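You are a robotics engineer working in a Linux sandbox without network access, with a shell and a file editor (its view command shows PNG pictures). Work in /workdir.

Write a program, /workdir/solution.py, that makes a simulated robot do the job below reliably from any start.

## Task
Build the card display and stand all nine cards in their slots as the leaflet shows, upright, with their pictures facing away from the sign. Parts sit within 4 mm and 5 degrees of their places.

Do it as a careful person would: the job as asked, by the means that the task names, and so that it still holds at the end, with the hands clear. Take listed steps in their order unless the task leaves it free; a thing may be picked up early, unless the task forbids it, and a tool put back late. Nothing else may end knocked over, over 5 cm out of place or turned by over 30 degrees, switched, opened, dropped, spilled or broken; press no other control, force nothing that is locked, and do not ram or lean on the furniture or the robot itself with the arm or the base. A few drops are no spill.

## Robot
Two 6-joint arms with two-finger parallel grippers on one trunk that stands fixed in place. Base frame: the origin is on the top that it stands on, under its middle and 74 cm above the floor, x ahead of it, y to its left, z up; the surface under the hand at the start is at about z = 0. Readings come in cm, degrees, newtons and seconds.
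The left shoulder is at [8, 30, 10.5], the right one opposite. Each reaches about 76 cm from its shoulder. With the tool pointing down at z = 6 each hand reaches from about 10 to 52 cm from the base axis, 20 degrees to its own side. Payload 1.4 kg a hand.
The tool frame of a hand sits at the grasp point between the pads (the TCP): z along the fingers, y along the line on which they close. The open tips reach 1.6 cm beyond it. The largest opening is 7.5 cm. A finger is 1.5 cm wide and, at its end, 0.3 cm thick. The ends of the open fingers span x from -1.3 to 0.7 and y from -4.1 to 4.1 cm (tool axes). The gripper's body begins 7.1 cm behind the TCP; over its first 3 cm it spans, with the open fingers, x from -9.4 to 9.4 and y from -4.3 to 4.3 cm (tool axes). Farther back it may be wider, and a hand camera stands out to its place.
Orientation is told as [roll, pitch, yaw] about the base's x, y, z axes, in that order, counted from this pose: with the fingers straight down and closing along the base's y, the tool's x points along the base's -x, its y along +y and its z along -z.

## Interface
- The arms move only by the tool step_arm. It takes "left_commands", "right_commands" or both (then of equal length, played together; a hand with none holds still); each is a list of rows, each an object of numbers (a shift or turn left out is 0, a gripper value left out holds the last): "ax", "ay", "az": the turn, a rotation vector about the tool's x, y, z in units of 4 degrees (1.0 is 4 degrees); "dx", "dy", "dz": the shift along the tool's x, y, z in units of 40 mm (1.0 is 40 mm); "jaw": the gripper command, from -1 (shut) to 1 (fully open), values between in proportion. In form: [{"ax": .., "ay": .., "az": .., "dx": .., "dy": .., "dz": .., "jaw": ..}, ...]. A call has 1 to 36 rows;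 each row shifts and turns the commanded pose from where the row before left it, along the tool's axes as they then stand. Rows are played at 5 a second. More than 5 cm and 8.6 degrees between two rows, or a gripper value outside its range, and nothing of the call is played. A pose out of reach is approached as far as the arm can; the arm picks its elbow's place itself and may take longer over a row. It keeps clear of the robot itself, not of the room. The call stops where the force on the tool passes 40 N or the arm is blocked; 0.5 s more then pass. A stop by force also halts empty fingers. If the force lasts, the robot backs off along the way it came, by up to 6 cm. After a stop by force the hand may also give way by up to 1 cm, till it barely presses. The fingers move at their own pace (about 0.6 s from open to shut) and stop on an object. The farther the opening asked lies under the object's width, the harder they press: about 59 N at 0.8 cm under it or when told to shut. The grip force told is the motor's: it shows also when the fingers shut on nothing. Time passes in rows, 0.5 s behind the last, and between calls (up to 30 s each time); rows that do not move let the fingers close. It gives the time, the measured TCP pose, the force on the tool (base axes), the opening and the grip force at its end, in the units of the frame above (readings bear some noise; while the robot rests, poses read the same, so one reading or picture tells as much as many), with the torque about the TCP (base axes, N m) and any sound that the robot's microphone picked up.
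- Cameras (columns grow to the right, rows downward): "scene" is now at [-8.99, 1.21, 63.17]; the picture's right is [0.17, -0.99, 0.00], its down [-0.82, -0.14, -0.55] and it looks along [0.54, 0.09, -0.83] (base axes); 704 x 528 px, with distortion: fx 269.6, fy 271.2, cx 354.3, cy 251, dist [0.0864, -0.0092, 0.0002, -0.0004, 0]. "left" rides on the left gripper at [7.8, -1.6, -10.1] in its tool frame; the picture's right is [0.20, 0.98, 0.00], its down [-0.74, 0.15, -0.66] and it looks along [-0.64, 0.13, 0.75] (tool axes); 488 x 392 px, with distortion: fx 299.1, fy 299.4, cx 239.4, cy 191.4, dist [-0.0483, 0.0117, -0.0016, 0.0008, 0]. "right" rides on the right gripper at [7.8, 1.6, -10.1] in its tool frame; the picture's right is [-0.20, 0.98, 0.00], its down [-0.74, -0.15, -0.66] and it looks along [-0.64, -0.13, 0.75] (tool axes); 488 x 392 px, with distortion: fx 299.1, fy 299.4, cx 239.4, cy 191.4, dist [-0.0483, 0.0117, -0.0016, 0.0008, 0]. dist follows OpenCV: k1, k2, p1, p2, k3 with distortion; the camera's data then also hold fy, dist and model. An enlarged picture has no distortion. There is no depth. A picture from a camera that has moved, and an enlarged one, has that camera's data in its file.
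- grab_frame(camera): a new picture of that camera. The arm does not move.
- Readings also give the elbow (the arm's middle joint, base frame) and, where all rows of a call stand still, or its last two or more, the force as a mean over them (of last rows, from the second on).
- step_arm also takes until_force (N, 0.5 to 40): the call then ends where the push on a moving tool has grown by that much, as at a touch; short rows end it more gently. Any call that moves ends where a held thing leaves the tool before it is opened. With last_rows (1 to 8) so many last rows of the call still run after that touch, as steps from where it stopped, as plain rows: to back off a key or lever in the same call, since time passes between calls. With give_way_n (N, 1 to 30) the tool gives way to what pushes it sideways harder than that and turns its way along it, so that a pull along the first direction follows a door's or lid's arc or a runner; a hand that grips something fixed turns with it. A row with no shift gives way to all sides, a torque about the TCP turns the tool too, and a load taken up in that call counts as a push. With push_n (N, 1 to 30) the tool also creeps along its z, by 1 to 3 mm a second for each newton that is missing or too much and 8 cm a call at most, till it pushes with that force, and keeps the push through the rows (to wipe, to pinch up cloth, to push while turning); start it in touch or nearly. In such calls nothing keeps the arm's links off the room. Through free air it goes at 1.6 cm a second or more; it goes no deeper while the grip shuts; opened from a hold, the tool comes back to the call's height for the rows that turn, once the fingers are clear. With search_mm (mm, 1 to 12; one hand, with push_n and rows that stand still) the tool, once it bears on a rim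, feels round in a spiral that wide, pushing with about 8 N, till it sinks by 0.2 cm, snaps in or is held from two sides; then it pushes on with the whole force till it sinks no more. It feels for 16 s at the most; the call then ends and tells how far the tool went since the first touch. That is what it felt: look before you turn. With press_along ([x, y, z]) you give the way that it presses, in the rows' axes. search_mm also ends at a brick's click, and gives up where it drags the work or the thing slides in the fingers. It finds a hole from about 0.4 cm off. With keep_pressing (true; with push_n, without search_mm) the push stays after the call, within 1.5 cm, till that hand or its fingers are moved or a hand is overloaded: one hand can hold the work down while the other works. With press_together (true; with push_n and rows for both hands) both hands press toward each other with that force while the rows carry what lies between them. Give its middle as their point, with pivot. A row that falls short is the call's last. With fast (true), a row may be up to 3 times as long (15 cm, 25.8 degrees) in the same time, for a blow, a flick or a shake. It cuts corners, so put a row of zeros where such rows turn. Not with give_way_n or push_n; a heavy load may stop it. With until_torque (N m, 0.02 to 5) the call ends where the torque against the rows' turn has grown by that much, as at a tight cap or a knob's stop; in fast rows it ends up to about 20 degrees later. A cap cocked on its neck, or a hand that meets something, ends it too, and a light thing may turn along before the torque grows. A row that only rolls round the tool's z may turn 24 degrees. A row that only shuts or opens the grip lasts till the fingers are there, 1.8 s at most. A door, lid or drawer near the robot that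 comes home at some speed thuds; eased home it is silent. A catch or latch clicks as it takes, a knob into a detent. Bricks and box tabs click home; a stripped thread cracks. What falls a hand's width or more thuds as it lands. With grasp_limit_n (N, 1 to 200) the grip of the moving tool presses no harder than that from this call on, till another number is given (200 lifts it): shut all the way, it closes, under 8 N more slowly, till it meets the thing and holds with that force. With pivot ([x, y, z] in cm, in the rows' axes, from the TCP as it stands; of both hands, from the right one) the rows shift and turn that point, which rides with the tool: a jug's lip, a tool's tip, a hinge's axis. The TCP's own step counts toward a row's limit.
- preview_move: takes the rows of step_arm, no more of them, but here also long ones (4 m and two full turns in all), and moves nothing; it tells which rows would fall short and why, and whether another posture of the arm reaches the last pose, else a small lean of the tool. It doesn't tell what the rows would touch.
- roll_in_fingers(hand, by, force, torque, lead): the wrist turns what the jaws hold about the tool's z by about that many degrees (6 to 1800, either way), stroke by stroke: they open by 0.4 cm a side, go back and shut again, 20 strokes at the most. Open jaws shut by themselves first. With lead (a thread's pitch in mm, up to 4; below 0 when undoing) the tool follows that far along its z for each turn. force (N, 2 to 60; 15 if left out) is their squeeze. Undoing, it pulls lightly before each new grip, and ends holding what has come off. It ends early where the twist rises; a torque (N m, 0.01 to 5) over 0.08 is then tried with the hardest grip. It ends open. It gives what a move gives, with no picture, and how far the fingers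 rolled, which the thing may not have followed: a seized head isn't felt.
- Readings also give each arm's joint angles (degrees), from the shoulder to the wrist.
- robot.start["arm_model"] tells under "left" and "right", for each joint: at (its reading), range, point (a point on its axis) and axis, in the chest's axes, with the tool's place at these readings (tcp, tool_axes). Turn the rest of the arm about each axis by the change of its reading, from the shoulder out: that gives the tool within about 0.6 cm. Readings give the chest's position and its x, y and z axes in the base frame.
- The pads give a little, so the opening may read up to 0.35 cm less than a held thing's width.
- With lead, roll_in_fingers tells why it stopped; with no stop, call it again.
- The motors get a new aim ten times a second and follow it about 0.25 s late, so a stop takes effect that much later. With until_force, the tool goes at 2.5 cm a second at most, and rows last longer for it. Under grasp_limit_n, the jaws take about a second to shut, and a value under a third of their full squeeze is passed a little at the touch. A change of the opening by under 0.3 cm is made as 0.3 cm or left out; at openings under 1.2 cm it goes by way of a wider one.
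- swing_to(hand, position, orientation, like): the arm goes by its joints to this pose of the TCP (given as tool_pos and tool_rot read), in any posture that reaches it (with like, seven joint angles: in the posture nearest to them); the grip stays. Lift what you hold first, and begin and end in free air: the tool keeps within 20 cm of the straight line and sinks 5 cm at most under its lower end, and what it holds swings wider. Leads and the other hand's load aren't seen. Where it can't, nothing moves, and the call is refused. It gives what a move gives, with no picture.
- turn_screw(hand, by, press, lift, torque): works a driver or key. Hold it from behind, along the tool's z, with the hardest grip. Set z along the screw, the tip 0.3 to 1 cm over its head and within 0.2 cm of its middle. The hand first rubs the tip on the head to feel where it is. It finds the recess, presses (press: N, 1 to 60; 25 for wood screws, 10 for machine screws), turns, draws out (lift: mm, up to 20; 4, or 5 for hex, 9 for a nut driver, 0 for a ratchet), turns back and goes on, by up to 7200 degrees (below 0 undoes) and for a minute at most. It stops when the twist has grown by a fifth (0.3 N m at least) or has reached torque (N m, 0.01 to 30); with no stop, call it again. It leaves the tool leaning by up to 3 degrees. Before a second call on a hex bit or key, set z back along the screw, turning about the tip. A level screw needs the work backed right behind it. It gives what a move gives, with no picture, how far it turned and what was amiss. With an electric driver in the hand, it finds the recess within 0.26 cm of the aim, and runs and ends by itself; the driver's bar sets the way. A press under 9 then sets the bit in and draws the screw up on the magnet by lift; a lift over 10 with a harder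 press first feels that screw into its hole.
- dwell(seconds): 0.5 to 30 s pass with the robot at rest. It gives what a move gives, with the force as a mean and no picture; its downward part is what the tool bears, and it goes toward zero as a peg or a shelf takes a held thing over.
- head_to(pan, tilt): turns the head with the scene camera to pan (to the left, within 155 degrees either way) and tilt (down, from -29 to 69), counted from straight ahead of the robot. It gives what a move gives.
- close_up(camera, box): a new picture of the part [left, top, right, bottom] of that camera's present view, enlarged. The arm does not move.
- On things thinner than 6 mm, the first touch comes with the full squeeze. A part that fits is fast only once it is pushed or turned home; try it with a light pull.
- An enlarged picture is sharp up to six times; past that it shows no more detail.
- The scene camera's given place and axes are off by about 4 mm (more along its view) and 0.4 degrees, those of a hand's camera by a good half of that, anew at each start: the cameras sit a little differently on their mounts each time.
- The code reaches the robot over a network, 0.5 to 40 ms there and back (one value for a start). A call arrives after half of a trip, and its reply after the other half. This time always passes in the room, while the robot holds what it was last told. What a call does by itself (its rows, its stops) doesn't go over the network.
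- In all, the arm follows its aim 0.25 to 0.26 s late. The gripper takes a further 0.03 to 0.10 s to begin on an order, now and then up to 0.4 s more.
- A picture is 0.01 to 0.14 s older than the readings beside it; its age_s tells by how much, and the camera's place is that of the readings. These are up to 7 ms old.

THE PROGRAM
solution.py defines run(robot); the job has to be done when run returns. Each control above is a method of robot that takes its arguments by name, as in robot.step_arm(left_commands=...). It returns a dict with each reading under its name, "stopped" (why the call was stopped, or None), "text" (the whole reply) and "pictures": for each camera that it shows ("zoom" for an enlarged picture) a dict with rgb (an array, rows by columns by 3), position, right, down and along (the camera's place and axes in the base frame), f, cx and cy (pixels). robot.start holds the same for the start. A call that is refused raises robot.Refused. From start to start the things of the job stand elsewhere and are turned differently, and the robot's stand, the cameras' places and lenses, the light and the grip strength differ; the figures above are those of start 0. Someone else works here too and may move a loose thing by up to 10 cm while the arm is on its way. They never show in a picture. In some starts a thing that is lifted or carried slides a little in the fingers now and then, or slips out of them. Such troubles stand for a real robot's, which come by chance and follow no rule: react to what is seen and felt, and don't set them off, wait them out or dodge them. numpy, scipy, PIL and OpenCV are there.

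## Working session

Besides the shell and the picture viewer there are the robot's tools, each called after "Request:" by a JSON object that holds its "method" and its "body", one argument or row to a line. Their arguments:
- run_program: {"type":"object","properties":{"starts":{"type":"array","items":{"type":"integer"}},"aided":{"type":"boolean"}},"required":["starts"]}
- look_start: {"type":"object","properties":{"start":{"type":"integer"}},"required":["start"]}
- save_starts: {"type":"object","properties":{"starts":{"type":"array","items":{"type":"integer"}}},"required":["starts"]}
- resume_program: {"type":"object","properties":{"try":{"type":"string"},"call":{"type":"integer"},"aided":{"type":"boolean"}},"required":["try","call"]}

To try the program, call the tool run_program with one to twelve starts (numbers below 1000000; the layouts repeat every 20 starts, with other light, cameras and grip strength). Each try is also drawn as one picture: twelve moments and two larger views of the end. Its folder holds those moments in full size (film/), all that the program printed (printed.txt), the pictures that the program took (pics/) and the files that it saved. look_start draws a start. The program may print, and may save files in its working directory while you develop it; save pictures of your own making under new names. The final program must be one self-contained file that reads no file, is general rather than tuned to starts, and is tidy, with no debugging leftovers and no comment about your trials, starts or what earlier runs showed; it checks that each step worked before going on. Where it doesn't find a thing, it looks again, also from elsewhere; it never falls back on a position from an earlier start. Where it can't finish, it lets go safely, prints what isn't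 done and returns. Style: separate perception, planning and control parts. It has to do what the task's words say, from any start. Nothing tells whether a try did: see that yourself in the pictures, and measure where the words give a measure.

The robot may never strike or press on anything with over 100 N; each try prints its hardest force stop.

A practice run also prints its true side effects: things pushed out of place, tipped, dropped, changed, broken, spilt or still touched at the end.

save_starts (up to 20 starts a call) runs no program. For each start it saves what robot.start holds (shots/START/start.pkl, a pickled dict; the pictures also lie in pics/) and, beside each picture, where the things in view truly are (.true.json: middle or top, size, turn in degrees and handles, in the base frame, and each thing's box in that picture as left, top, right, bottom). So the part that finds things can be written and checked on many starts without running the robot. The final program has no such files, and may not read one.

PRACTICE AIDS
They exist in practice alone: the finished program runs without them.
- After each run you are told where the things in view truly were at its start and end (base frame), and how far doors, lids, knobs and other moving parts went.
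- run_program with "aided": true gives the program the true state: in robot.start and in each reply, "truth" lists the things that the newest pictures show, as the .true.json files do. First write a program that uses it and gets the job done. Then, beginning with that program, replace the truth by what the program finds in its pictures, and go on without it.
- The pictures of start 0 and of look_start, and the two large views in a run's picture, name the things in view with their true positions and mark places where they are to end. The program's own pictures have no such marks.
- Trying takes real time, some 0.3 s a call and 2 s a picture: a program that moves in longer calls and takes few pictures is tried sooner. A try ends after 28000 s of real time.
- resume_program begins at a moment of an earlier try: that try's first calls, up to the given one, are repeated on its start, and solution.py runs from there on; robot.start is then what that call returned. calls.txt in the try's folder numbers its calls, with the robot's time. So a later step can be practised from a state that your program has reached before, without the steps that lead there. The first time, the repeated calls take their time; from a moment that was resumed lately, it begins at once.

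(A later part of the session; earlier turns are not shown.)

View /tmp/s.png

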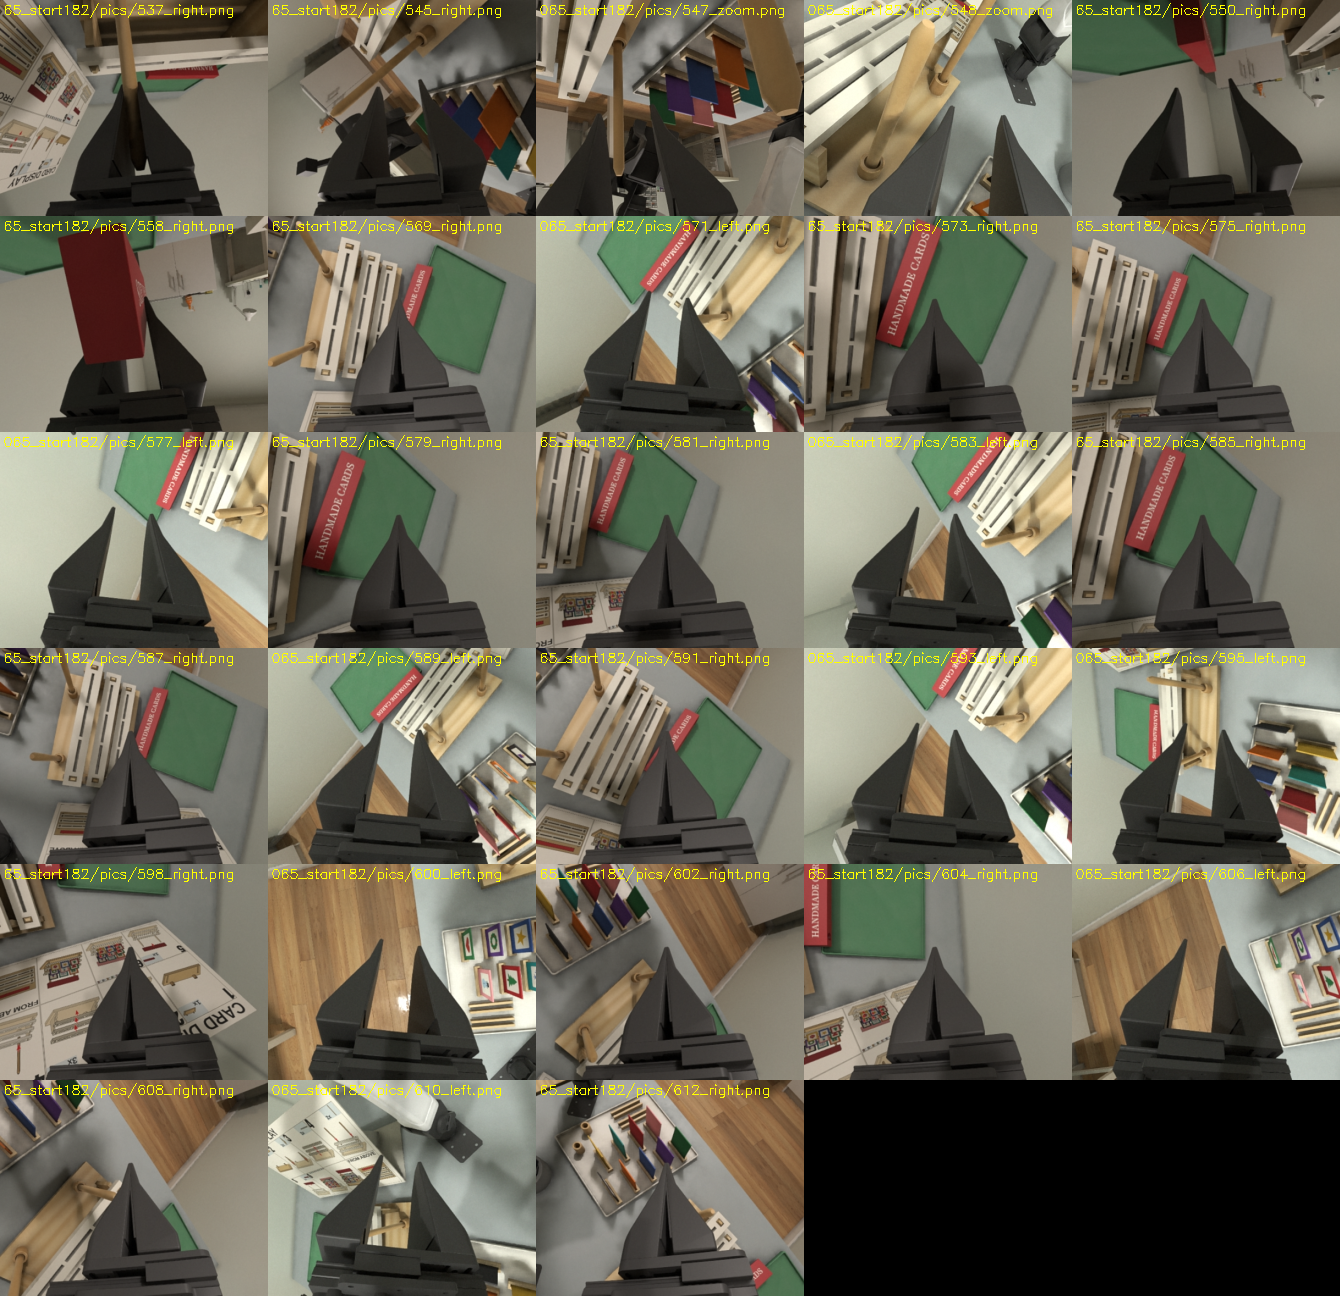

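```bash
cd /workdir; wc -l src/*; cat src/70_task.py
```

```text
    22 src/00_head.py
    70 src/10_geometry.py
   319 src/20_kit.py
   134 src/30_kinematics.py
   792 src/40_perception.py
   561 src/50_planning.py
   162 src/55_sliding.py
   208 src/60_control.py
   323 src/70_task.py
   378 src/75_hands.py
   221 src/80_job.py
  3190 total


# ======================================================================================
# The task
# ======================================================================================

RAISED = np.array([0.0, -15.0, 80.0, 40.0, 90.0, 0.0])       # well above everything on the table
PARKED = RAISED - (25, 0, 0, 0, 0, 0)
TALLEST = 27.0
NUDGED = spread(0, 2.0, 0.9, 0)
SEATED = spread(1.0, 0.4, 0.06, 0.25)                                    # doubts about a part in its place
SLIPPED = np.array([1.2 * DEG, 7 * DEG, 1.2 * DEG, 0.8, 0.08, 0.8])      # doubts about a held part that does not fit
UNSEEN = np.array([3 * DEG, 1.2 * DEG, 0.6 * DEG, 0.1, 0.06, 0.3])       # how a card may have moved in its slot
SWAY = np.array([1.3 * DEG, 0, 0, 0, 0, 0])                              # how the posts may lean in their sockets
EXAMINED = np.array([0.5 * DEG, 1 * DEG, 1.5 * DEG, 0.12, 0.1, 0.15])    # how exactly a placed part is measured
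SEEN = 0.5                # this share of its edges shows that a thing is there
AS_PACKED = 8 * np.eye(len(CARD_PAINTS))      # about as much evidence as one picture gives
SCAN_POINTS = sorted(itertools.product((45, 65, 25), (-12, -42, 18)), key=lambda p: abs(p[0] - 45) + abs(p[1] + 12))


class Bench:
    """The things on the table, and the looking that keeps them known."""

    def __init__(self, robot):
        self.world = world = World(robot.start)
        self.driver = Driver(robot, world)
        self.left, self.right = world.arms["left"], world.arms["right"]
        self.random = np.random.default_rng(0)
        self.base, self.white_tray, self.green_tray, self.leaflet = self.fixtures = [
            world.add(name, None, np.eye(4), np.zeros(6), shape)
            for name, shape in (("base", base_shape()), ("white tray", white_tray_shape()),
                                ("green tray", green_tray_shape()), ("leaflet", leaflet_shape()))]
        for root in self.fixtures:
            root.known = False
        held, lying = spread(0.5, 0.4, 0.04, 0.02), spread(0.05, 0.5, 0.15, 0.02)
        self.sides = [world.add("side", self.white_tray, pose((*place, TRAY_FLOOR)), held, side_shape())
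                      for place in SIDE_HOLDERS]
        self.posts = [world.add("post", self.white_tray, pose((*place, TRAY_FLOOR)), held, post_shape())
                      for place in POST_HOLDERS]
        self.cards = [world.add(paint + " card", self.white_tray, pose((*place, CARD_HOLDER_FLOOR)), held,
                                card_shape(paint)) for place, paint in zip(CARD_HOLDERS, CARD_PAINTS)]
        for parts, depth in ((self.sides, HOLDER_TOP - TRAY_FLOOR), (self.posts, POST_HOLDER_TOP - TRAY_FLOOR),
                             (self.cards, HOLDER_TOP - CARD_HOLDER_FLOOR)):
            for part in parts:
                part.depth = depth
        self.shelves = [world.add("shelf", self.green_tray, pose((0, y, TRAY_FLOOR)), lying, shelf_shape())
                        for y in SHELF_PLACES]
        self.sign = world.add("sign", self.green_tray, pose((0, SIGN_PLACE, TRAY_FLOOR)), lying, sign_shape())
        self.matches = {}       # for each thing, the share of its edges that was found when it was last in view
        self.disturbed = False  # whether a thing in plain view has been missing
        self.colours = AS_PACKED.copy()     # the evidence for each card having each paint
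        self.blank = world.snapshot()

    def other(self, arm):
        return self.left if arm is self.right else self.right

    def go(self, arm, posture, opening=None):
        """Take the arm to a posture, round everything; the other arm makes way if it has to."""
        self.make_way(arm, posture[None], opening)
        if not self.travel(arm, posture, opening, 150):
            if not self.other(arm).held():
                self.park(self.other(arm))
            if not self.travel(arm, posture, opening, 700):
                raise Trouble(f"the {arm.hand} arm finds no way")

    def travel(self, arm, posture, opening, tries):
        """Go by a wide way or else, slowly, by a narrow one. Tells whether there was one."""
        for gap, most_tries, speed in ((WIDE_GAP, 60, 1.0), (NARROW_GAP, tries, 0.6)):
            router = Router(Room(self.world, arm), max(arm.opening, opening or 0), gap, self.random)
            way = router.route(arm.joints, posture, most_tries)
            if way is not None:
                if gap<2 or len(way)>4: say('    way',gap,len(way))  # dbg
                self.driver.follow(arm, way[1:], speed * (0.7 if arm.held() else 1.0), opening)
                return True
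        return False

    def make_way(self, arm, postures, opening=None):
        alone, together = (Room(self.world, arm, other_arm=both).gaps(postures, opening or arm.opening, arm.load())
                           for both in (False, True))
        if np.any(together < np.minimum(alone, 1.5) - 0.01) and not self.other(arm).held():
            self.park(self.other(arm))

    def park(self, arm):
        if np.abs(arm.joints - PARKED).max() > 3:
            if not self.travel(arm, PARKED, None, 700):
                raise Trouble(f"the {arm.hand} arm finds no way out")
            self.driver.anchor(arm)

    def look(self, arm, box=None):
        """Take a picture, and fit all that is known to it."""
        view = View(self.world, arm, self.driver.picture(arm, box))
        world, shaky = self.world, [thing for thing in self.world.things() if self.world.shaky(thing)]
        fits = {root: track(world, view, root, [thing for thing in world.family(root) if thing not in shaky],
                            SLIPPED if root.parent else NUDGED)
                for root in world.roots() if root is not self.leaflet}
        for root, fit in fits.items():
            self.matches.update(fit.matches)
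            self.disturbed |= fit.total > 100 and fit.overall < 0.3
        for thing in shaky:
            fit = fits[thing.parent].good and best_fit(world, view, thing, [thing.local], np.zeros(6), 0.65)
            if fit:
                fits[thing] = fit
                self.matches.update(fit.matches)
        return view, fits

    def look_from(self, side, arm, target, distances=(32, 55), ceiling=TALLEST):
        """Take a picture of a point from high up, as nearly from this side as can be."""
        options = viewpoints(Room(self.world, arm), target, distances, self.random, 40, ceiling)
        if not len(options):
            return None
        back = unit((arm.true_tool(options) @ arm.camera.local)[:, :3, 3] - target)
        self.go(arm, options[np.argmax(back @ side - 0.002 * np.linalg.norm((options - arm.joints) * LEVERS, axis=1)
                                       + self.random.uniform(0, 0.15, len(options)))])
        return self.look(arm)[0]

    def survey(self):
        """Raise the arms, forget all, and find the base, the trays and the leaflet from high above."""
        for arm in self.world.arms.values():
            self.go(arm, RAISED)
            self.driver.anchor(arm)
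        self.world.restore(self.blank)
        self.disturbed, self.colours = False, AS_PACKED.copy()
        for root in self.fixtures:
            root.known = False
        for arm in (self.right, self.left, self.right):
            for point in SCAN_POINTS:
                view = self.look_from(Z, arm, np.r_[point, 2.0])
                for root in self.fixtures:
                    if view and not root.known and (root is self.base or self.base.known):
                        locate(self.world, view, root)
                if all(root.known for root in self.fixtures):
                    for root in self.fixtures[:3]:
                        self.double_check(root)
                    return self.measure_leaflet()
            self.park(arm)
        raise Trouble("not found: " + ", ".join(root.name for root in self.fixtures if not root.known))

    def double_check(self, thing):
        """Locate a thing once more, with all of it in view; in a glimpse, one of its parts may be taken for another."""
        for arm in (self.right, self.left, self.right):
            view = self.look_from(Z, arm, thing.pose()[:3, 3])
            before, first = self.world.snapshot(), thing.pose()
            fit = view and locate(self.world, view, thing)
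            shift, turn = size_of(inverse(first) @ thing.pose())
            say('check',thing.name,fit and np.array([fit.total,fit.overall,fit.weakest,fit.merit]),'%.1f %.1f'%(shift,turn/DEG))  # dbg
            self.world.restore(before)
            if shift > 3.0 or turn > 10 * DEG:
                raise Trouble(f"the {thing.name} is not where it seemed to be")
            if fit:
                return

    def measure_leaflet(self):
        """Locate the leaflet with its whole face in view; from the side, one of its panels may be taken for another."""
        best = 25
        for arm in (self.right, self.left, self.right):
            face = self.leaflet.pose() @ self.leaflet.shape.boxes[0]
            view = self.look_from(-face[:3, 1], arm, face[:3, 3])
            before = self.world.snapshot()
            was = flat_row(self.leaflet.local)/[1,1,DEG]  # dbg
            fit = view and locate(self.world, view, self.leaflet)
            say('leaflet',was,flat_row(self.leaflet.local)/[1,1,DEG],fit and (fit.total,fit.overall,fit.merit))  # dbg
            if fit and fit.merit > best:
                best = fit.merit
            else:
                self.world.restore(before)
            if best > 55:
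                return

    def look_for(self, arm, point, matter, distances, things=None, ceiling=0.0):
        """Go where a picture tells most about what matters, and take it."""
        options = viewpoints(Room(self.world, arm), point, distances, self.random, 14, ceiling)
        gains = [gain_of_view(self.world, arm, option, things or self.world.things(), matter)
                 - 0.002 * np.linalg.norm((option - arm.joints) * LEVERS) for option in options]
        if gains:
            self.go(arm, options[np.argmax(gains)])
            return self.look(arm)[0]
        return None

    def calibrate(self, arm, thing, ceiling):
        """Take the picture of a thing that tells most about the errors of the arm's readings."""
        every = np.eye(len(self.world.covariance))
        matter = np.vstack([every[arm.zeros.unknowns] / 0.05,
                            every[arm.mount.unknowns] / spread(0.03, 0.03, 0.03, 0.03)[:, None],
                            every[arm.camera.unknowns] / spread(0.03, 0.03, 0.02, 0.02)[:, None]])
        self.matches.pop(self.white_tray, None)
        view = self.look_for(arm, thing.pose()[:3, 3], matter, (18, 50), ceiling=ceiling)
        if self.matches.get(self.white_tray, 0) > SEEN:
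            self.colours += [paint_evidence(self.world, view, card, CARD_PAINTS) for card in self.cards]

    def name_cards(self):
        """Share out the paints among the cards as the pictures of the tray have shown them."""
        for card, number in zip(self.cards, linear_sum_assignment(-self.colours)[1]):
            if card.shape.paint != CARD_PAINTS[number]: say('!! renamed',card.name,CARD_PAINTS[number])  # dbg
            card.name, card.shape = f"{CARD_PAINTS[number]} card", card_shape(CARD_PAINTS[number])

    def measure(self, matter, things, details, observers, most=4, fresh=False):
        """Take pictures until the errors that matter (a function that gives their rows) are each known to within one.

        The details are sets of points that are worth enlarging. Only the observers may move for a better view;
        for a fresh look they must.
        """
        used = set()
        for _ in range(most):
            rows = matter()
            say('    doubt %.2f'%self.world.doubt_of(rows))  # dbg
            if self.world.doubt_of(rows) < 1 and not fresh:
                return True
            stands = [(arm, arm.joints, 0.0) for arm in self.world.arms.values() if not fresh]
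            for arm in observers:
                stands += [(arm, posture, 0.25 + 0.002 * np.linalg.norm((posture - arm.joints) * LEVERS)) for posture in
                           viewpoints(Room(self.world, arm), np.vstack(details).mean(0), (16, 42), self.random, 8)]
            options = [(gain_of_view(self.world, arm, posture, things, rows, points) - cost, arm, posture, number)
                       for arm, posture, cost in stands for number, points in enumerate(details)
                       if (arm, number) not in used or cost]
            gain, arm, posture, number = max(options, key=lambda option: option[0], default=(0, None, None, 0))
            if arm is None or (gain < 0.08 and not fresh):
                break
            fresh = False
            if np.abs(posture - arm.joints).max() > 0.1:
                self.go(arm, posture)
                used = {each for each in used if each[0] is not arm}
            used.add((arm, number))
            self.look(arm, Sight(arm, details[number]).box)
        return self.world.doubt_of(matter()) < 1

    def free_arms(self, point):
        """The arms that hold nothing, the nearer first."""
        return sorted((arm for arm in self.world.arms.values() if not arm.held()),
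                      key=lambda arm: np.linalg.norm(arm.chain.foot - point))

    def look_at(self, thing, distances):
        """Take a picture that tells well where a thing is."""
        middle = transform(thing.pose(), thing.shape.skin).mean(0)
        rows = np.eye(len(self.world.covariance))[thing.unknowns] / spread(0.2, 0.2, 0.03, 0.03)[:, None]
        self.matches.pop(thing, None)
        for arm in self.free_arms(middle):
            view = self.look_for(arm, middle, rows, distances, [thing], 8.0)
            if view:
                return view
        return None

    def sees(self, thing, guesses, deviations):
        """Whether new pictures show a thing where it is thought to be, or at a guess."""
        for _ in range(2):
            view = self.look_at(thing, (22, 50))
            if view and (len(guesses) or self.matches.get(thing, 0) < SEEN):
                fit = best_fit(self.world, view, thing, [thing.local, *guesses], deviations)
                self.matches[thing] = fit.matches.get(thing, 0) if fit else 0
            if self.matches.get(thing, 0) > SEEN:
                return True
        return False

    def confirm(self, thing, guesses=(), deviations=NUDGED):
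        if not self.sees(thing, guesses, deviations):
            self.find(thing)

    def study(self, part):
        """Measure a part that has been found anew, and tell by its details which way round it is."""
        merits = np.zeros(len(part.shape.twins))
        for _ in range(3):
            view = self.look_at(part, (18, 38))
            merits += twin_merits(self.world, view, part) if view else 0
            say('  study',part.name,merits)  # dbg
        if merits.argmax():
            self.world.relabel(part, part.shape.twins[merits.argmax()])
            self.look_at(part, (18, 38))

    def find(self, thing):
        """Search for a thing that is not where it was, and for what it stood on."""
        last, root = thing.pose()[:3, 3], thing.lineage()[-1]
        self.matches.pop(thing, None)
        closely = [(last[:2], (26, 38), 14.0)] if thing.shape.weight and root is thing else []
        for point, *how in ([(last[:2],)] + closely) * 3 + [(point,) for point in SCAN_POINTS]:
            for arm in self.free_arms(np.r_[point, 0]):
                view = self.look_from(Z, arm, np.r_[point, 2.0], *how)
                if view and root in self.fixtures and self.matches.get(root, 0) < SEEN:
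                    fit = locate(self.world, view, root)
                    self.matches.update(fit.matches if fit else {})
                if self.matches.get(thing, 0) > SEEN:
                    return
                if view and thing not in self.fixtures and locate_part(self.world, view, thing, point):
                    self.study(thing)
                    say('found',thing.name,thing.pose()[:3,3],thing.pose()[2,:3],thing.depth,'was',last,self.matches.get(thing))  # dbg
                    if self.matches.get(thing, 0) > SEEN:
                        return
        raise Trouble(f"the {thing.name} is not to be found")

    def find_fallen(self, part):
        """Find a part that has slipped out of the fingers; it may have dropped straight into what was under it."""
        last = part.pose()
        for holder, local, depth in part.homes:
            if holder and np.linalg.norm((holder.pose() @ local - last)[:2, 3]) < 3.0:
                self.world.attach(part, holder, local, SEATED)
                part.known, part.depth = True, depth
                if self.sees(part, (), 2 * UNSEEN):
                    say('found in holder',part.name,self.matches[part])  # dbg
                    return
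        self.world.attach(part, None, last, np.zeros(6))
        part.known = False
        self.find(part)

    def examine(self, parts):
        """Measure afresh how these parts stand on the base."""
        middles = [part.pose() @ pose(part.shape.middle) for part in parts]
        for part in parts:
            self.world.loosen(part, UNSEEN * (1 if part in self.cards else 0.4))
            self.matches.pop(part, None)
        if self.sign in parts:
            for part in self.posts + [self.sign]:
                self.world.loosen(part, SWAY, pose((SOCKET_FLOOR - part.local[2, 3]) * Z))

        def errors():
            return np.vstack([self.world.errors(part, self.base, middle, EXAMINED)
                              for part, middle in zip(parts, middles)])

        points = np.vstack([transform(part.pose(), part.shape.skin) for part in parts])
        for _ in range(2):
            self.measure(errors, self.world.family(self.base), [points], self.free_arms(points.mean(0)), fresh=True)
            if all(self.matches.get(part, 0) > SEEN for part in parts):
                return
        for part in parts:
            if self.matches.get(part, 0) < SEEN:
                self.confirm(part, [part.local], 2 * UNSEEN)
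```

```bash
cd /workdir; sed -n 380,792p src/40_perception.py
```

```text
    return hidden


def outline_edges(shape, eye):
    """The edges of a shape, and the outlines of its round pieces as seen from the eye."""
    edges = [shape.edges]
    for x, y, bottom, top, radius, top_radius in shape.tubes:
        towards = (eye - (x, y, 0)) * (1, 1, 0)
        share = min(radius / np.linalg.norm(towards), 0.9)
        for side in (-1, 1):
            out = share * unit(towards) + side * np.sqrt(1 - share ** 2) * np.cross(Z, unit(towards))
            a, b = (x, y, bottom) + radius * out, (x, y, top) + top_radius * out
            edges.append(np.r_[a, b, unit(out + 0.05 * unit(towards)), unit(out - 0.05 * unit(towards)),
                               PAINTS.index(shape.paint), -1, 1][None])
    return np.vstack(edges)


PIXEL_ERROR, SHAPE_ERROR = 0.35, 0.03


class Samples:
    """Points on the edges that a view should show, each with a direction across its edge.

    That direction points into the part along an outline, and to the brighter face along a
    crease or the rim of a hole (signed). Pixels, rates and weights are filled in by place().
    """

    def __init__(self, world, view, things, spacing):
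        self.view, self.things = view, things
        camera = view.camera.pose()
        rows = [self.on_thing(thing, camera, spacing) for thing in things]
        self.owner = np.repeat(np.arange(len(things)), [len(row) for row in rows])
        self.rows = np.vstack(rows)
        self.place()
        keep = view.inside(self.pixels) & ~hidden_by_arms(world, view.camera, self.points)
        blockers = world.things()
        poses, halves = world.boxes(blockers)
        box_owner = np.repeat(np.arange(len(blockers)), [len(b.shape.boxes) for b in blockers])
        owner = np.array([blockers.index(thing) for thing in things])[self.owner[keep]]
        own = owner[:, None] == box_owner
        nearer = self.points[keep] + 0.3 * unit(camera[:3, 3] - self.points[keep])
        keep[keep] = ~((hidden_by_boxes(camera[:3, 3], self.lifted[keep], poses, halves) & own)
                       | (hidden_by_boxes(camera[:3, 3], nearer, poses, halves + 0.06) & ~own)).any(1)
        self.rows, self.owner = self.rows[keep], self.owner[keep]
        self.paint, self.signed, self.weight = self.rows[:, 12].astype(int), self.rows[:, 13] > 0, self.rows[:, 14]
        self.place()

    def on_thing(self, thing, camera, spacing):
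        to_camera = inverse(camera) @ thing.pose()
        eye = inverse(to_camera)[:3, 3]
        edges = outline_edges(thing.shape, eye)
        edges = edges[edges[:, 14] > 0]
        depth = np.maximum(transform(to_camera, (edges[:, :3] + edges[:, 3:6]) / 2)[:, 2], 6)
        sight = unit(eye - (edges[:, :3] + edges[:, 3:6]) / 2)
        pixels = np.linalg.norm(np.cross(edges[:, 3:6] - edges[:, :3], sight), axis=1) * self.view.focal[0] / depth
        counts = np.where(pixels > 3, np.ceil(pixels / np.maximum(spacing, np.sqrt(pixels) / 2)), 0).astype(int)
        share = np.concatenate([(np.arange(count) + 0.5) / count for count in counts] + [[]])
        edges, numbers = np.repeat(edges, counts, 0), np.repeat(np.arange(len(edges)), counts)
        a, b, face, other, paint, hole, weight = np.split(edges, [3, 6, 9, 12, 13, 14], 1)
        points = a + share[:, None] * (b - a)
        sight = unit(eye - points)
        facing, other_facing = (np.sum(sight * f, 1, keepdims=True) for f in (face, other))
        crease = (np.minimum(facing, other_facing) > 0.05) & (hole == 0)
        up = thing.pose()[2, :3]
        brighter = (face - other) @ up[:, None]
        signed = (crease & (np.abs(brighter) > 0.6)) | (hole == 1)
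        shaded = np.where((brighter > 0) | (hole > 0), other, face)
        inward = np.where(crease | (hole > 0), -shaded, -unit(face + other))
        weight = weight * np.where(crease & ~signed, 0.3, 1.0)
        seen = np.where(hole > 0, facing > 0.15, np.maximum(facing, other_facing) > 0)[:, 0]
        lift = np.where(hole > 0, 0.02 * face, np.where(hole < 0, 0.14, 0.02) * (face + other))
        return np.c_[points, unit(b - a), inward, lift, paint, signed, weight, numbers][seen]

    def place(self):
        """Where the samples fall in the picture, and how the unknowns shift them across their edges."""
        poses = np.array([thing.pose() for thing in self.things])[self.owner]
        self.points, along, inward, lift = (np.einsum("nij,nj->ni", poses[:, :3, :3], self.rows[:, k:k + 3])
                                            for k in (0, 3, 6, 9))
        self.points += poses[:, :3, 3]
        self.lifted = self.points + lift
        to_camera = inverse(self.view.camera.pose())
        self.pixels = self.view.project(transform(to_camera, self.points))
        slopes = np.stack([self.view.project(transform(to_camera, self.points + 0.01 * axis)) - self.pixels
                           for axis in (X, Y, Z)], -1) / 0.01
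        self.along = unit(np.einsum("nij,nj->ni", slopes, along))
        across = self.along[:, ::-1] * (1, -1)
        self.across = across * np.where(np.einsum("ni,nij,nj->n", across, slopes, inward) < 0, -1, 1)[:, None]
        gradient = np.einsum("ni,nij->nj", self.across, slopes)
        # Close by, single pixels are finer than the shapes are exact.
        strides = np.maximum(1, SHARPEST * np.linalg.norm(gradient, axis=1, keepdims=True))
        self.across, gradient = self.across * strides, gradient / strides
        self.per_twist = np.c_[np.cross(self.points, gradient), gradient]

    def trust(self):
        """The inverse of each sample's variance. Samples on one edge share that edge's error."""
        _, edge, counts = np.unique(1000 * self.owner + self.rows[:, 15], return_inverse=True, return_counts=True)
        shared = counts[edge] / 2 * SHAPE_ERROR ** 2 * np.sum(self.per_twist[:, 3:] ** 2, 1)
        return self.weight / (PIXEL_ERROR ** 2 * max(1.0, self.weight.sum() / 70) + shared)

    def rates(self, world):
        camera = world.twists(self.view.camera)
        result = np.zeros((len(self.rows), camera.shape[1]))
        for number, thing in enumerate(self.things):
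            result[self.owner == number] = self.per_twist[self.owner == number] @ (world.twists(thing) - camera)
        return result

    def profiles(self, reach, step):
        """Offsets across the edges, the contrast there, and how much it looks like the edge sought."""
        extra = round(2 / step)
        offsets = np.arange(-round(reach / step) - extra, round(reach / step) + extra + 1) * step
        track = self.pixels[:, None] + offsets[:, None] * self.across[:, None]
        colours = sum(self.view.colours(track + k * self.along[:, None]) for k in (-1.2, 0, 1.2)) / 3
        half = extra // 2
        inner, outer = colours[:, extra + half:-extra + half], colours[:, extra - half:-extra - half]
        change = inner - outer
        contrast = np.where(self.signed[:, None], change.mean(-1), np.sqrt((change ** 2).mean(-1)))
        level = np.sqrt((inner + outer).mean(-1) / 2 + 20)
        match = likeness(colours[:, 2 * extra:], self.paint[:, None])
        strength = np.tanh(np.maximum(contrast, 0) / (1.3 * level)) * (0.3 + 0.7 * match)
        return offsets[extra:-extra], contrast, strength * self.view.inside(track[:, extra:-extra], 1)

    def candidates(self, reach):
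        """For each sample the edges nearby, to a fraction of a pixel, and their strengths."""
        offsets, contrast, strength = self.profiles(reach, 0.5)
        before, here, after = contrast[:, :-2], contrast[:, 1:-1], contrast[:, 2:]
        peak = (here > before) & (here >= after)
        fraction = 0.5 * (before - after) / np.minimum(before - 2 * here + after, -1e-6)
        return offsets[1:-1] + 0.5 * np.where(peak, fraction, 0), np.where(peak, strength[:, 1:-1], 0)


def search_modes(samples, rates, state, reach, random):
    """Try many states, in ever closer rounds, for the one that lays the samples on edges."""
    offsets, _, strength = samples.profiles(reach, 1.0)
    chosen = random.permutation(len(rates))[:260]
    rates, strength, weight = rates[chosen], strength[chosen], samples.weight[chosen]
    rows, best = np.arange(len(chosen)), np.zeros((1, rates.shape[1]))
    for width, blur in ((0.45, 0.16), (0.25, 0.1), (0.12, 0.06), (0.06, 0.03), (0.03, 0.0), (0.015, 0.0)):
        blur = max(1.0, blur * reach)
        cone = -0.5 * np.abs(np.arange(-int(2 * blur), int(2 * blur) + 1)) / blur
        field = np.maximum(ndimage.grey_dilation(strength, structure=0.7 * cone[None]), 0) - 0.5 * strength.mean()
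        scatter = np.linalg.inv(np.eye(rates.shape[1]) / 2 + rates.T @ rates / len(rates) / (width * reach) ** 2)
        tries = np.repeat(best, 2400 // len(best), 0)
        steps = random.standard_normal(tries.shape) * random.uniform(0.15, 0.8, (len(tries), 1))
        tries = np.vstack([best, tries + steps @ np.linalg.cholesky(scatter).T])
        columns = np.clip(np.rint(tries @ rates.T - offsets[0]), 0, len(offsets) - 1).astype(int)
        score = field[rows, columns] @ weight / weight.sum() - 0.004 * np.sum((tries + state) ** 2, 1)
        best = tries[np.argsort(-score)[:12]]
    return best[0]


EDGE_BIAS = 0.3        # light and blur make things look this many pixels fatter or thinner


def refine_modes(samples, rates, state, tolerances):
    """Robust least squares on the nearest edges. Gives the step and the information gained."""
    offsets, strength = samples.candidates(2 + 2 * tolerances[0])
    rows, step = np.arange(len(rates)), np.zeros(rates.shape[1])
    trust = samples.trust()
    for tolerance in np.repeat(tolerances, 2):
        misses = offsets - (rates @ step)[:, None]
        merit = strength / (1 + (misses / tolerance) ** 2) ** 2
        nearest = merit.argmax(1)
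        weight = trust * merit[rows, nearest]
        apart = rates - weight @ rates / (weight.sum() + 1 / EDGE_BIAS ** 2)
        information = apart.T @ (rates * weight[:, None])
        step += np.linalg.solve(information + np.eye(len(step)),
                                apart.T @ (weight * misses[rows, nearest]) - state - step)
    return step, information


class Fit:
    """How well each thing's edges were found in a view."""

    def __init__(self, samples, surprise):
        offsets, strength = samples.candidates(2.0)
        found = np.minimum((strength * (np.abs(offsets) < 1.0)).max(1, initial=0) / 0.5, 1)
        sure = samples.weight * (samples.weight > 0.4)
        self.total, self.overall = sure.sum(), (sure * found).sum() / max(sure.sum(), 1e-6)
        self.merit = self.total * (self.overall - 0.45)
        self.good = self.total >= 12 and self.overall > 0.55 and surprise < 6
        ways = unit(samples.per_twist[:, 3:])
        shares = np.linalg.solve(ways.T * sure @ ways + 3 * np.eye(3), ways.T * (sure * found) @ ways + 2.1 * np.eye(3))
        self.weakest = np.linalg.eigvals(shares).real.min()      # the least share found of the edges across one way
        self.matches = {}
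        for number, thing in enumerate(samples.things):
            weights = sure * ((samples.owner == number) | (thing.parent not in samples.things))
            if weights.sum() >= 12:
                self.matches[thing] = self.good * (weights @ found) / weights.sum()


def fit_view(world, view, things, seed=0):
    """Correct the world by the edges of these things in a view; leave it alone if they aren't found."""
    random, before = np.random.default_rng(seed), world.snapshot()
    samples = Samples(world, view, things, 5.0)
    if len(samples.rows) < 12:
        return Fit(samples, 0.0)
    values, vectors = np.linalg.eigh(world.covariance)
    root = vectors * np.sqrt(np.maximum(values, 0))
    _, sizes, modes = np.linalg.svd(samples.rates(world) @ root / np.sqrt(len(samples.rows)), full_matrices=False)
    modes = root @ modes[:max(1, np.sum(sizes > 0.01))].T
    state, reach = np.zeros(modes.shape[1]), min(3.5 * np.linalg.norm(sizes), 45.0)
    while reach > 2.5:
        state += search_modes(samples, samples.rates(world) @ modes, state, reach + 2, random)
        world.restore(before, modes @ state)
        samples, reach = Samples(world, view, things, 5.0), reach / 3 if reach > 14 else 0
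        if len(samples.rows) < 12:
            world.restore(before)
            return Fit(samples, 0.0)
    for tolerances in ((2.5, 1.6), (1.2, 0.8)):
        step, information = refine_modes(samples, samples.rates(world) @ modes, state, tolerances)
        state += step
        world.restore(before, modes @ state)
        samples.place()
    fit = Fit(samples, np.sqrt(max(state @ state - len(state), 0)))
    if fit.good:
        world.covariance -= modes @ (np.eye(len(state)) - np.linalg.inv(np.eye(len(state)) + information)) @ modes.T
    else:
        world.restore(before)
    return fit


SEARCH_X, SEARCH_Y = np.arange(-10.0, 105.0), np.arange(-80.0, 60.0)


def colour_search(world, view, root, things, count):
    """Where on the table the colours in a view suggest these things, kept as they are about their root."""
    to_camera, to_root = inverse(view.camera.pose()), inverse(root.pose())
    spots = np.vstack([np.c_[transform(to_root @ thing.pose(), thing.shape.spots[:, :3]), thing.shape.spots[:, 3:]]
                       for thing in things])
    spots[:, 2] = np.round(spots[:, 2])
    cells = np.stack(np.meshgrid(SEARCH_X, SEARCH_Y, indexing="ij"), -1).reshape(-1, 2)
    others = [thing for thing in world.things() if thing not in things]
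    covered = {paint: view.covered_by(world, [thing for thing in others
                                              if likeness(np.array(COLOURS[thing.shape.paint]), int(paint)) > 0.03])
               for paint in np.unique(spots[:, 3])}
    maps = {}
    for height, paint in np.unique(spots[:, 2:4], axis=0):
        pixels = view.project(transform(to_camera, np.c_[cells, np.full(len(cells), height)]))
        shown = view.shows(pixels, covered[paint])
        match = np.zeros(len(cells), np.float32)
        match[shown] = likeness(view.colours(pixels[None, shown])[0], int(paint)) - 0.3
        match = cv2.dilate(match.reshape(len(SEARCH_X), -1), np.ones((2, 2))) if height > 5 else match
        maps[height, paint] = np.pad(match.reshape(len(SEARCH_X), -1), 40)
    yaws = np.arange(0, 360, 5) * DEG
    scores = np.zeros((len(yaws), len(SEARCH_X), len(SEARCH_Y)), np.float32)
    for score, yaw in zip(scores, yaws):
        steps = np.rint(transform(pose(turn=yaw * Z), spots[:, :3])[:, :2]).astype(int) + 40
        for (i, j), (height, paint, weight) in zip(steps, spots[:, 2:]):
            score += weight * maps[height, paint][i:i + len(SEARCH_X), j:j + len(SEARCH_Y)]
    scores = ndimage.gaussian_filter(scores, 0.6, mode="wrap") / (0.7 * np.maximum(spots[:, 4], 0).sum())
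    peaks = np.argwhere((scores == ndimage.maximum_filter(scores, (7, 5, 5), mode="wrap")) & (scores > 0.12))
    peaks = peaks[np.argsort(-scores[tuple(peaks.T)])[:count]]
    return [(pose((SEARCH_X[i], SEARCH_Y[j], root.pose()[2, 3]), yaws[k] * Z), scores[k, i, j]) for k, i, j in peaks]


CELL, DIRECTIONS = 0.3, 12        # of the maps in which outlines are sought
NEARBY, LONGEST = 60, 50          # in cells: how far a thing is sought from a point, and half its greatest length


def edge_maps(world, view, thing, centre, height):
    """A view laid out flat at this height round a point: for each direction, how strong the edges across it are."""
    offsets = np.arange(-NEARBY - LONGEST, NEARBY + LONGEST + 1) * CELL
    points = np.stack(np.broadcast_arrays(centre[0] + offsets[:, None], centre[1] + offsets, height), -1)
    pixels = view.project(transform(inverse(view.camera.pose()), points))
    flat = np.sqrt(view.colours(pixels) + 10)
    slopes = np.stack(np.gradient(flat, axis=(0, 1)), -1)
    angles = np.arange(DIRECTIONS) * np.pi / DIRECTIONS
    across = np.linalg.norm(slopes @ np.array([np.cos(angles), np.sin(angles)]), axis=2)
    strength = np.tanh(np.maximum(across - 1.5 * np.roll(across, DIRECTIONS // 2, -1), 0) / 1.2)
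    strength = ndimage.maximum_filter(strength, (2, 2, 1))
    strength = ndimage.gaussian_filter(strength, (0.7, 0.7, 0)) - ndimage.uniform_filter(strength, (9, 9, 1))
    others = [other for other in world.things() if other is not thing and other.shape.weight]
    shown = ndimage.binary_erosion(view.shows(pixels, view.covered_by(world, others)), iterations=2)
    return np.moveaxis(strength * shown[..., None], -1, 0).astype(np.float32)


def outline_search(world, view, thing, rests, centre, count):
    """Where near a point the edges in a view suggest a loose part, lying in one of these ways but turned any way."""
    maps, found, size = {}, [], 2 * NEARBY + 1
    yaws = np.arange(0, 360, 3) * DEG
    for rest in rests:
        edges = outline_edges(thing.shape, transform(inverse(rest), 99 * Z[None] + 0.1)[0])
        faces = edges[:, 6:12].reshape(-1, 2, 3) @ rest[2, :3]
        on_top = (faces.max(1) > 0.5) | (edges[:, 13] < 0)
        spots = []
        for a, b in zip(transform(rest, edges[on_top, :3]), transform(rest, edges[on_top, 3:6])):
            if abs(b[2] - a[2]) < 0.4:
                steps = line(a, b, 2 * int(np.linalg.norm(b - a) / 1.5) + 3)[1::2]
                across = np.arctan2(b[1] - a[1], b[0] - a[0]) + np.pi / 2
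                spots += [(x, y, np.round(2 * z) / 2, across) for x, y, z in steps]
        spots = np.array(spots)
        for height in set(spots[:, 2]) - set(maps):
            maps[height] = edge_maps(world, view, thing, centre, height)
        scores = np.zeros((len(yaws), size, size), np.float32)
        for score, yaw in zip(scores, yaws):
            cells = np.rint(transform(pose(turn=yaw * Z), spots[:, :3])[:, :2] / CELL).astype(int) + LONGEST
            directions = np.rint((spots[:, 3] + yaw) / np.pi * DIRECTIONS).astype(int) % DIRECTIONS
            for (i, j), height, direction in zip(cells, spots[:, 2], directions):
                score += maps[height][direction, i:i + size, j:j + size]
        peaks = scores == ndimage.maximum_filter(scores, 7, mode="wrap")
        for k, i, j in np.argwhere(peaks & (scores > 0.6 * scores.max())):
            place = np.r_[centre[:2] + (np.array([i, j]) - NEARBY) * CELL, 0]
            found.append((scores[k, i, j] / len(spots), pose(place, yaws[k] * Z) @ rest))
    return sorted(found, key=lambda each: -each[0])[:count]


def best_fit(world, view, thing, guesses, deviations, least=0.6, as_seen=False):
    """Try a thing at each of these local poses, and keep the one that fits the view best, if any does.

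    The deviations go by the world's axes for a thing on the table, by the tool's for a held one, else by its own.
    Guesses that come from the view itself are as far off as the camera is.
    """
    before, things = world.snapshot(), world.family(thing)
    best, best_state, best_merit = None, before, 0.0
    for guess in guesses:
        thing.local = guess
        level = inverse(guess) @ pose(transform(guess, thing.shape.middle[None])[0])
        axes = level if not thing.parent else np.eye(4) if thing.parent.shape else inverse(guess)
        world.loosen(thing, deviations, axes)
        if as_seen:
            middle, camera = guess @ level, view.camera.pose()
            sight = unit((middle - camera)[:3, 3])
            across = unit(np.cross(sight, camera[:3, 0]))
            ray = from_axes(across, np.cross(sight, across), sight, middle[:3, 3])
            world.loosen(thing, spread(0, 30, 30, 0), level)
            world.narrow(world.errors(thing, view.camera, ray, deviations)[2:5])
        fit = fit_view(world, view, things)
        if fit.good and fit.total > 30 and fit.overall > least and fit.merit > best_merit:
            best, best_state, best_merit = fit, world.snapshot(), fit.merit
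        world.restore(before)
    world.restore(best_state)
    return best


def track(world, view, root, things, deviations):
    """Fit things where they are thought to be and, if that leaves edges unexplained, as if they had been nudged."""
    before = world.snapshot()
    fit = fit_view(world, view, things)
    if fit.total < (30 if root.parent else 60) or (fit.good and fit.weakest > 0.45):
        return fit
    after = world.snapshot()
    world.restore(before)
    moved = best_fit(world, view, root, [root.local], deviations, 0.65 if root.parent else 0.7)
    if moved and not (fit.good and (moved.merit < fit.merit + 4 or moved.weakest < fit.weakest + 0.15)):
        say('  tracked',root.name,'%.2f %.2f -> %.2f %.2f'%(fit.overall,fit.weakest,moved.overall,moved.weakest),(inverse(before[0][world.frames.index(root)])@root.local)[:3,3])  # dbg
        return moved
    world.restore(after)
    return fit


def paint_evidence(world, view, part, paints):
    """How much each of these paints suits the spots of a part that a view shows."""
    camera, points = view.camera.pose(), transform(part.pose(), part.shape.spots[:, :3])
    poses, halves = world.boxes([thing for thing in world.things() if thing is not part])
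    pixels = view.project(transform(inverse(camera), points))
    shown = view.shows(pixels) & ~hidden_by_boxes(camera[:3, 3], points, poses, halves + 0.2).any(1)
    colours = view.colours(pixels[None, shown])[0]
    return np.array([np.log(likeness(colours, PAINTS.index(paint)) + 0.02).sum() for paint in paints])


def twin_merits(world, view, part):
    """How well a view shows a part each way round. A hole counts for it even if only half of its rim shows."""
    before, merits = world.snapshot(), []
    for twin in part.shape.twins:
        world.relabel(part, twin)
        fit = fit_view(world, view, [part])
        merits.append(fit.total * (fit.overall - 0.25))
        world.restore(before)
    return np.array(merits)


def floor_under(world, part, where):
    """The height of the table, tray or base that most of a part at this pose lies over."""
    poses, halves = world.boxes([thing for thing in world.things() if thing is not part])
    tops = poses[:, 2, 3] + np.sum(np.abs(poses[:, 2, :3]) * halves, 1)
    points = transform(where, part.shape.skin)
    over = hidden_by_boxes(99999 * Z, points * (1, 1, 0), poses[tops < 2.7], halves[tops < 2.7])
    return np.percentile((over * tops[tops < 2.7]).max(1, initial=0), 60)


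def locate_part(world, view, part, near):
    """Look round a point for a part that has been moved aside or has fallen. Gives its fit, if it is found."""
    last, shape, guesses = part.pose(), part.shape, []
    for _, guess in outline_search(world, view, part, shifted(shape.rests, 0.5 * Z), near, 14):
        to_eye = (view.camera.pose() - guess)[:3, 3]
        if abs(guess[2, 0]) > 0.5 or guess[:3, 0] @ last[:3, 0] > 0:      # a sign rolls; it does not turn end for end
            guesses.append(shifted(guess, (floor_under(world, part, guess) - 0.5) * to_eye / to_eye[2]))
    homes = [(parent.pose() @ local if parent else local, depth) for parent, local, depth in part.homes]
    guesses = [home for home, _ in homes] + [guess @ twin for guess in guesses[:6] for twin in shape.twins]
    fit = refit(world, view, part, guesses, spread(2.0, 2.5, 0.6, 0.3))
    if fit:
        part.depth = max([depth for home, depth in homes if np.abs(part.pose() - home).max() < 0.7], default=0.0)
    return fit


def locate(world, view, thing, count=10):
    """Look for a thing that may be anywhere on the table. Gives its fit, if it is found."""
    guesses = colour_search(world, view, thing, world.family(thing), count)
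    return refit(world, view, thing, [guess for guess, score in guesses if score > 0.5 * guesses[0][1]],
                 spread(0.7 if thing.name == "leaflet" else 0.03, 3.5, 1.2, 0.03))


def refit(world, view, thing, guesses, deviations):
    """Put a thing at the best of these poses in the world, if a view shows enough of it there."""
    before, parent, known = world.snapshot(), thing.parent, thing.known
    thing.known = True
    world.attach(thing, None, thing.pose(), np.zeros(6))
    fit = best_fit(world, view, thing, guesses, deviations, 0.72 if thing.shape.weight else 0.6, as_seen=True)
    if fit and fit.total > 45 and fit.merit > thing.shape.least_merit:
        return fit
    thing.parent, thing.known = parent, known
    world.restore(before)
    return None
```

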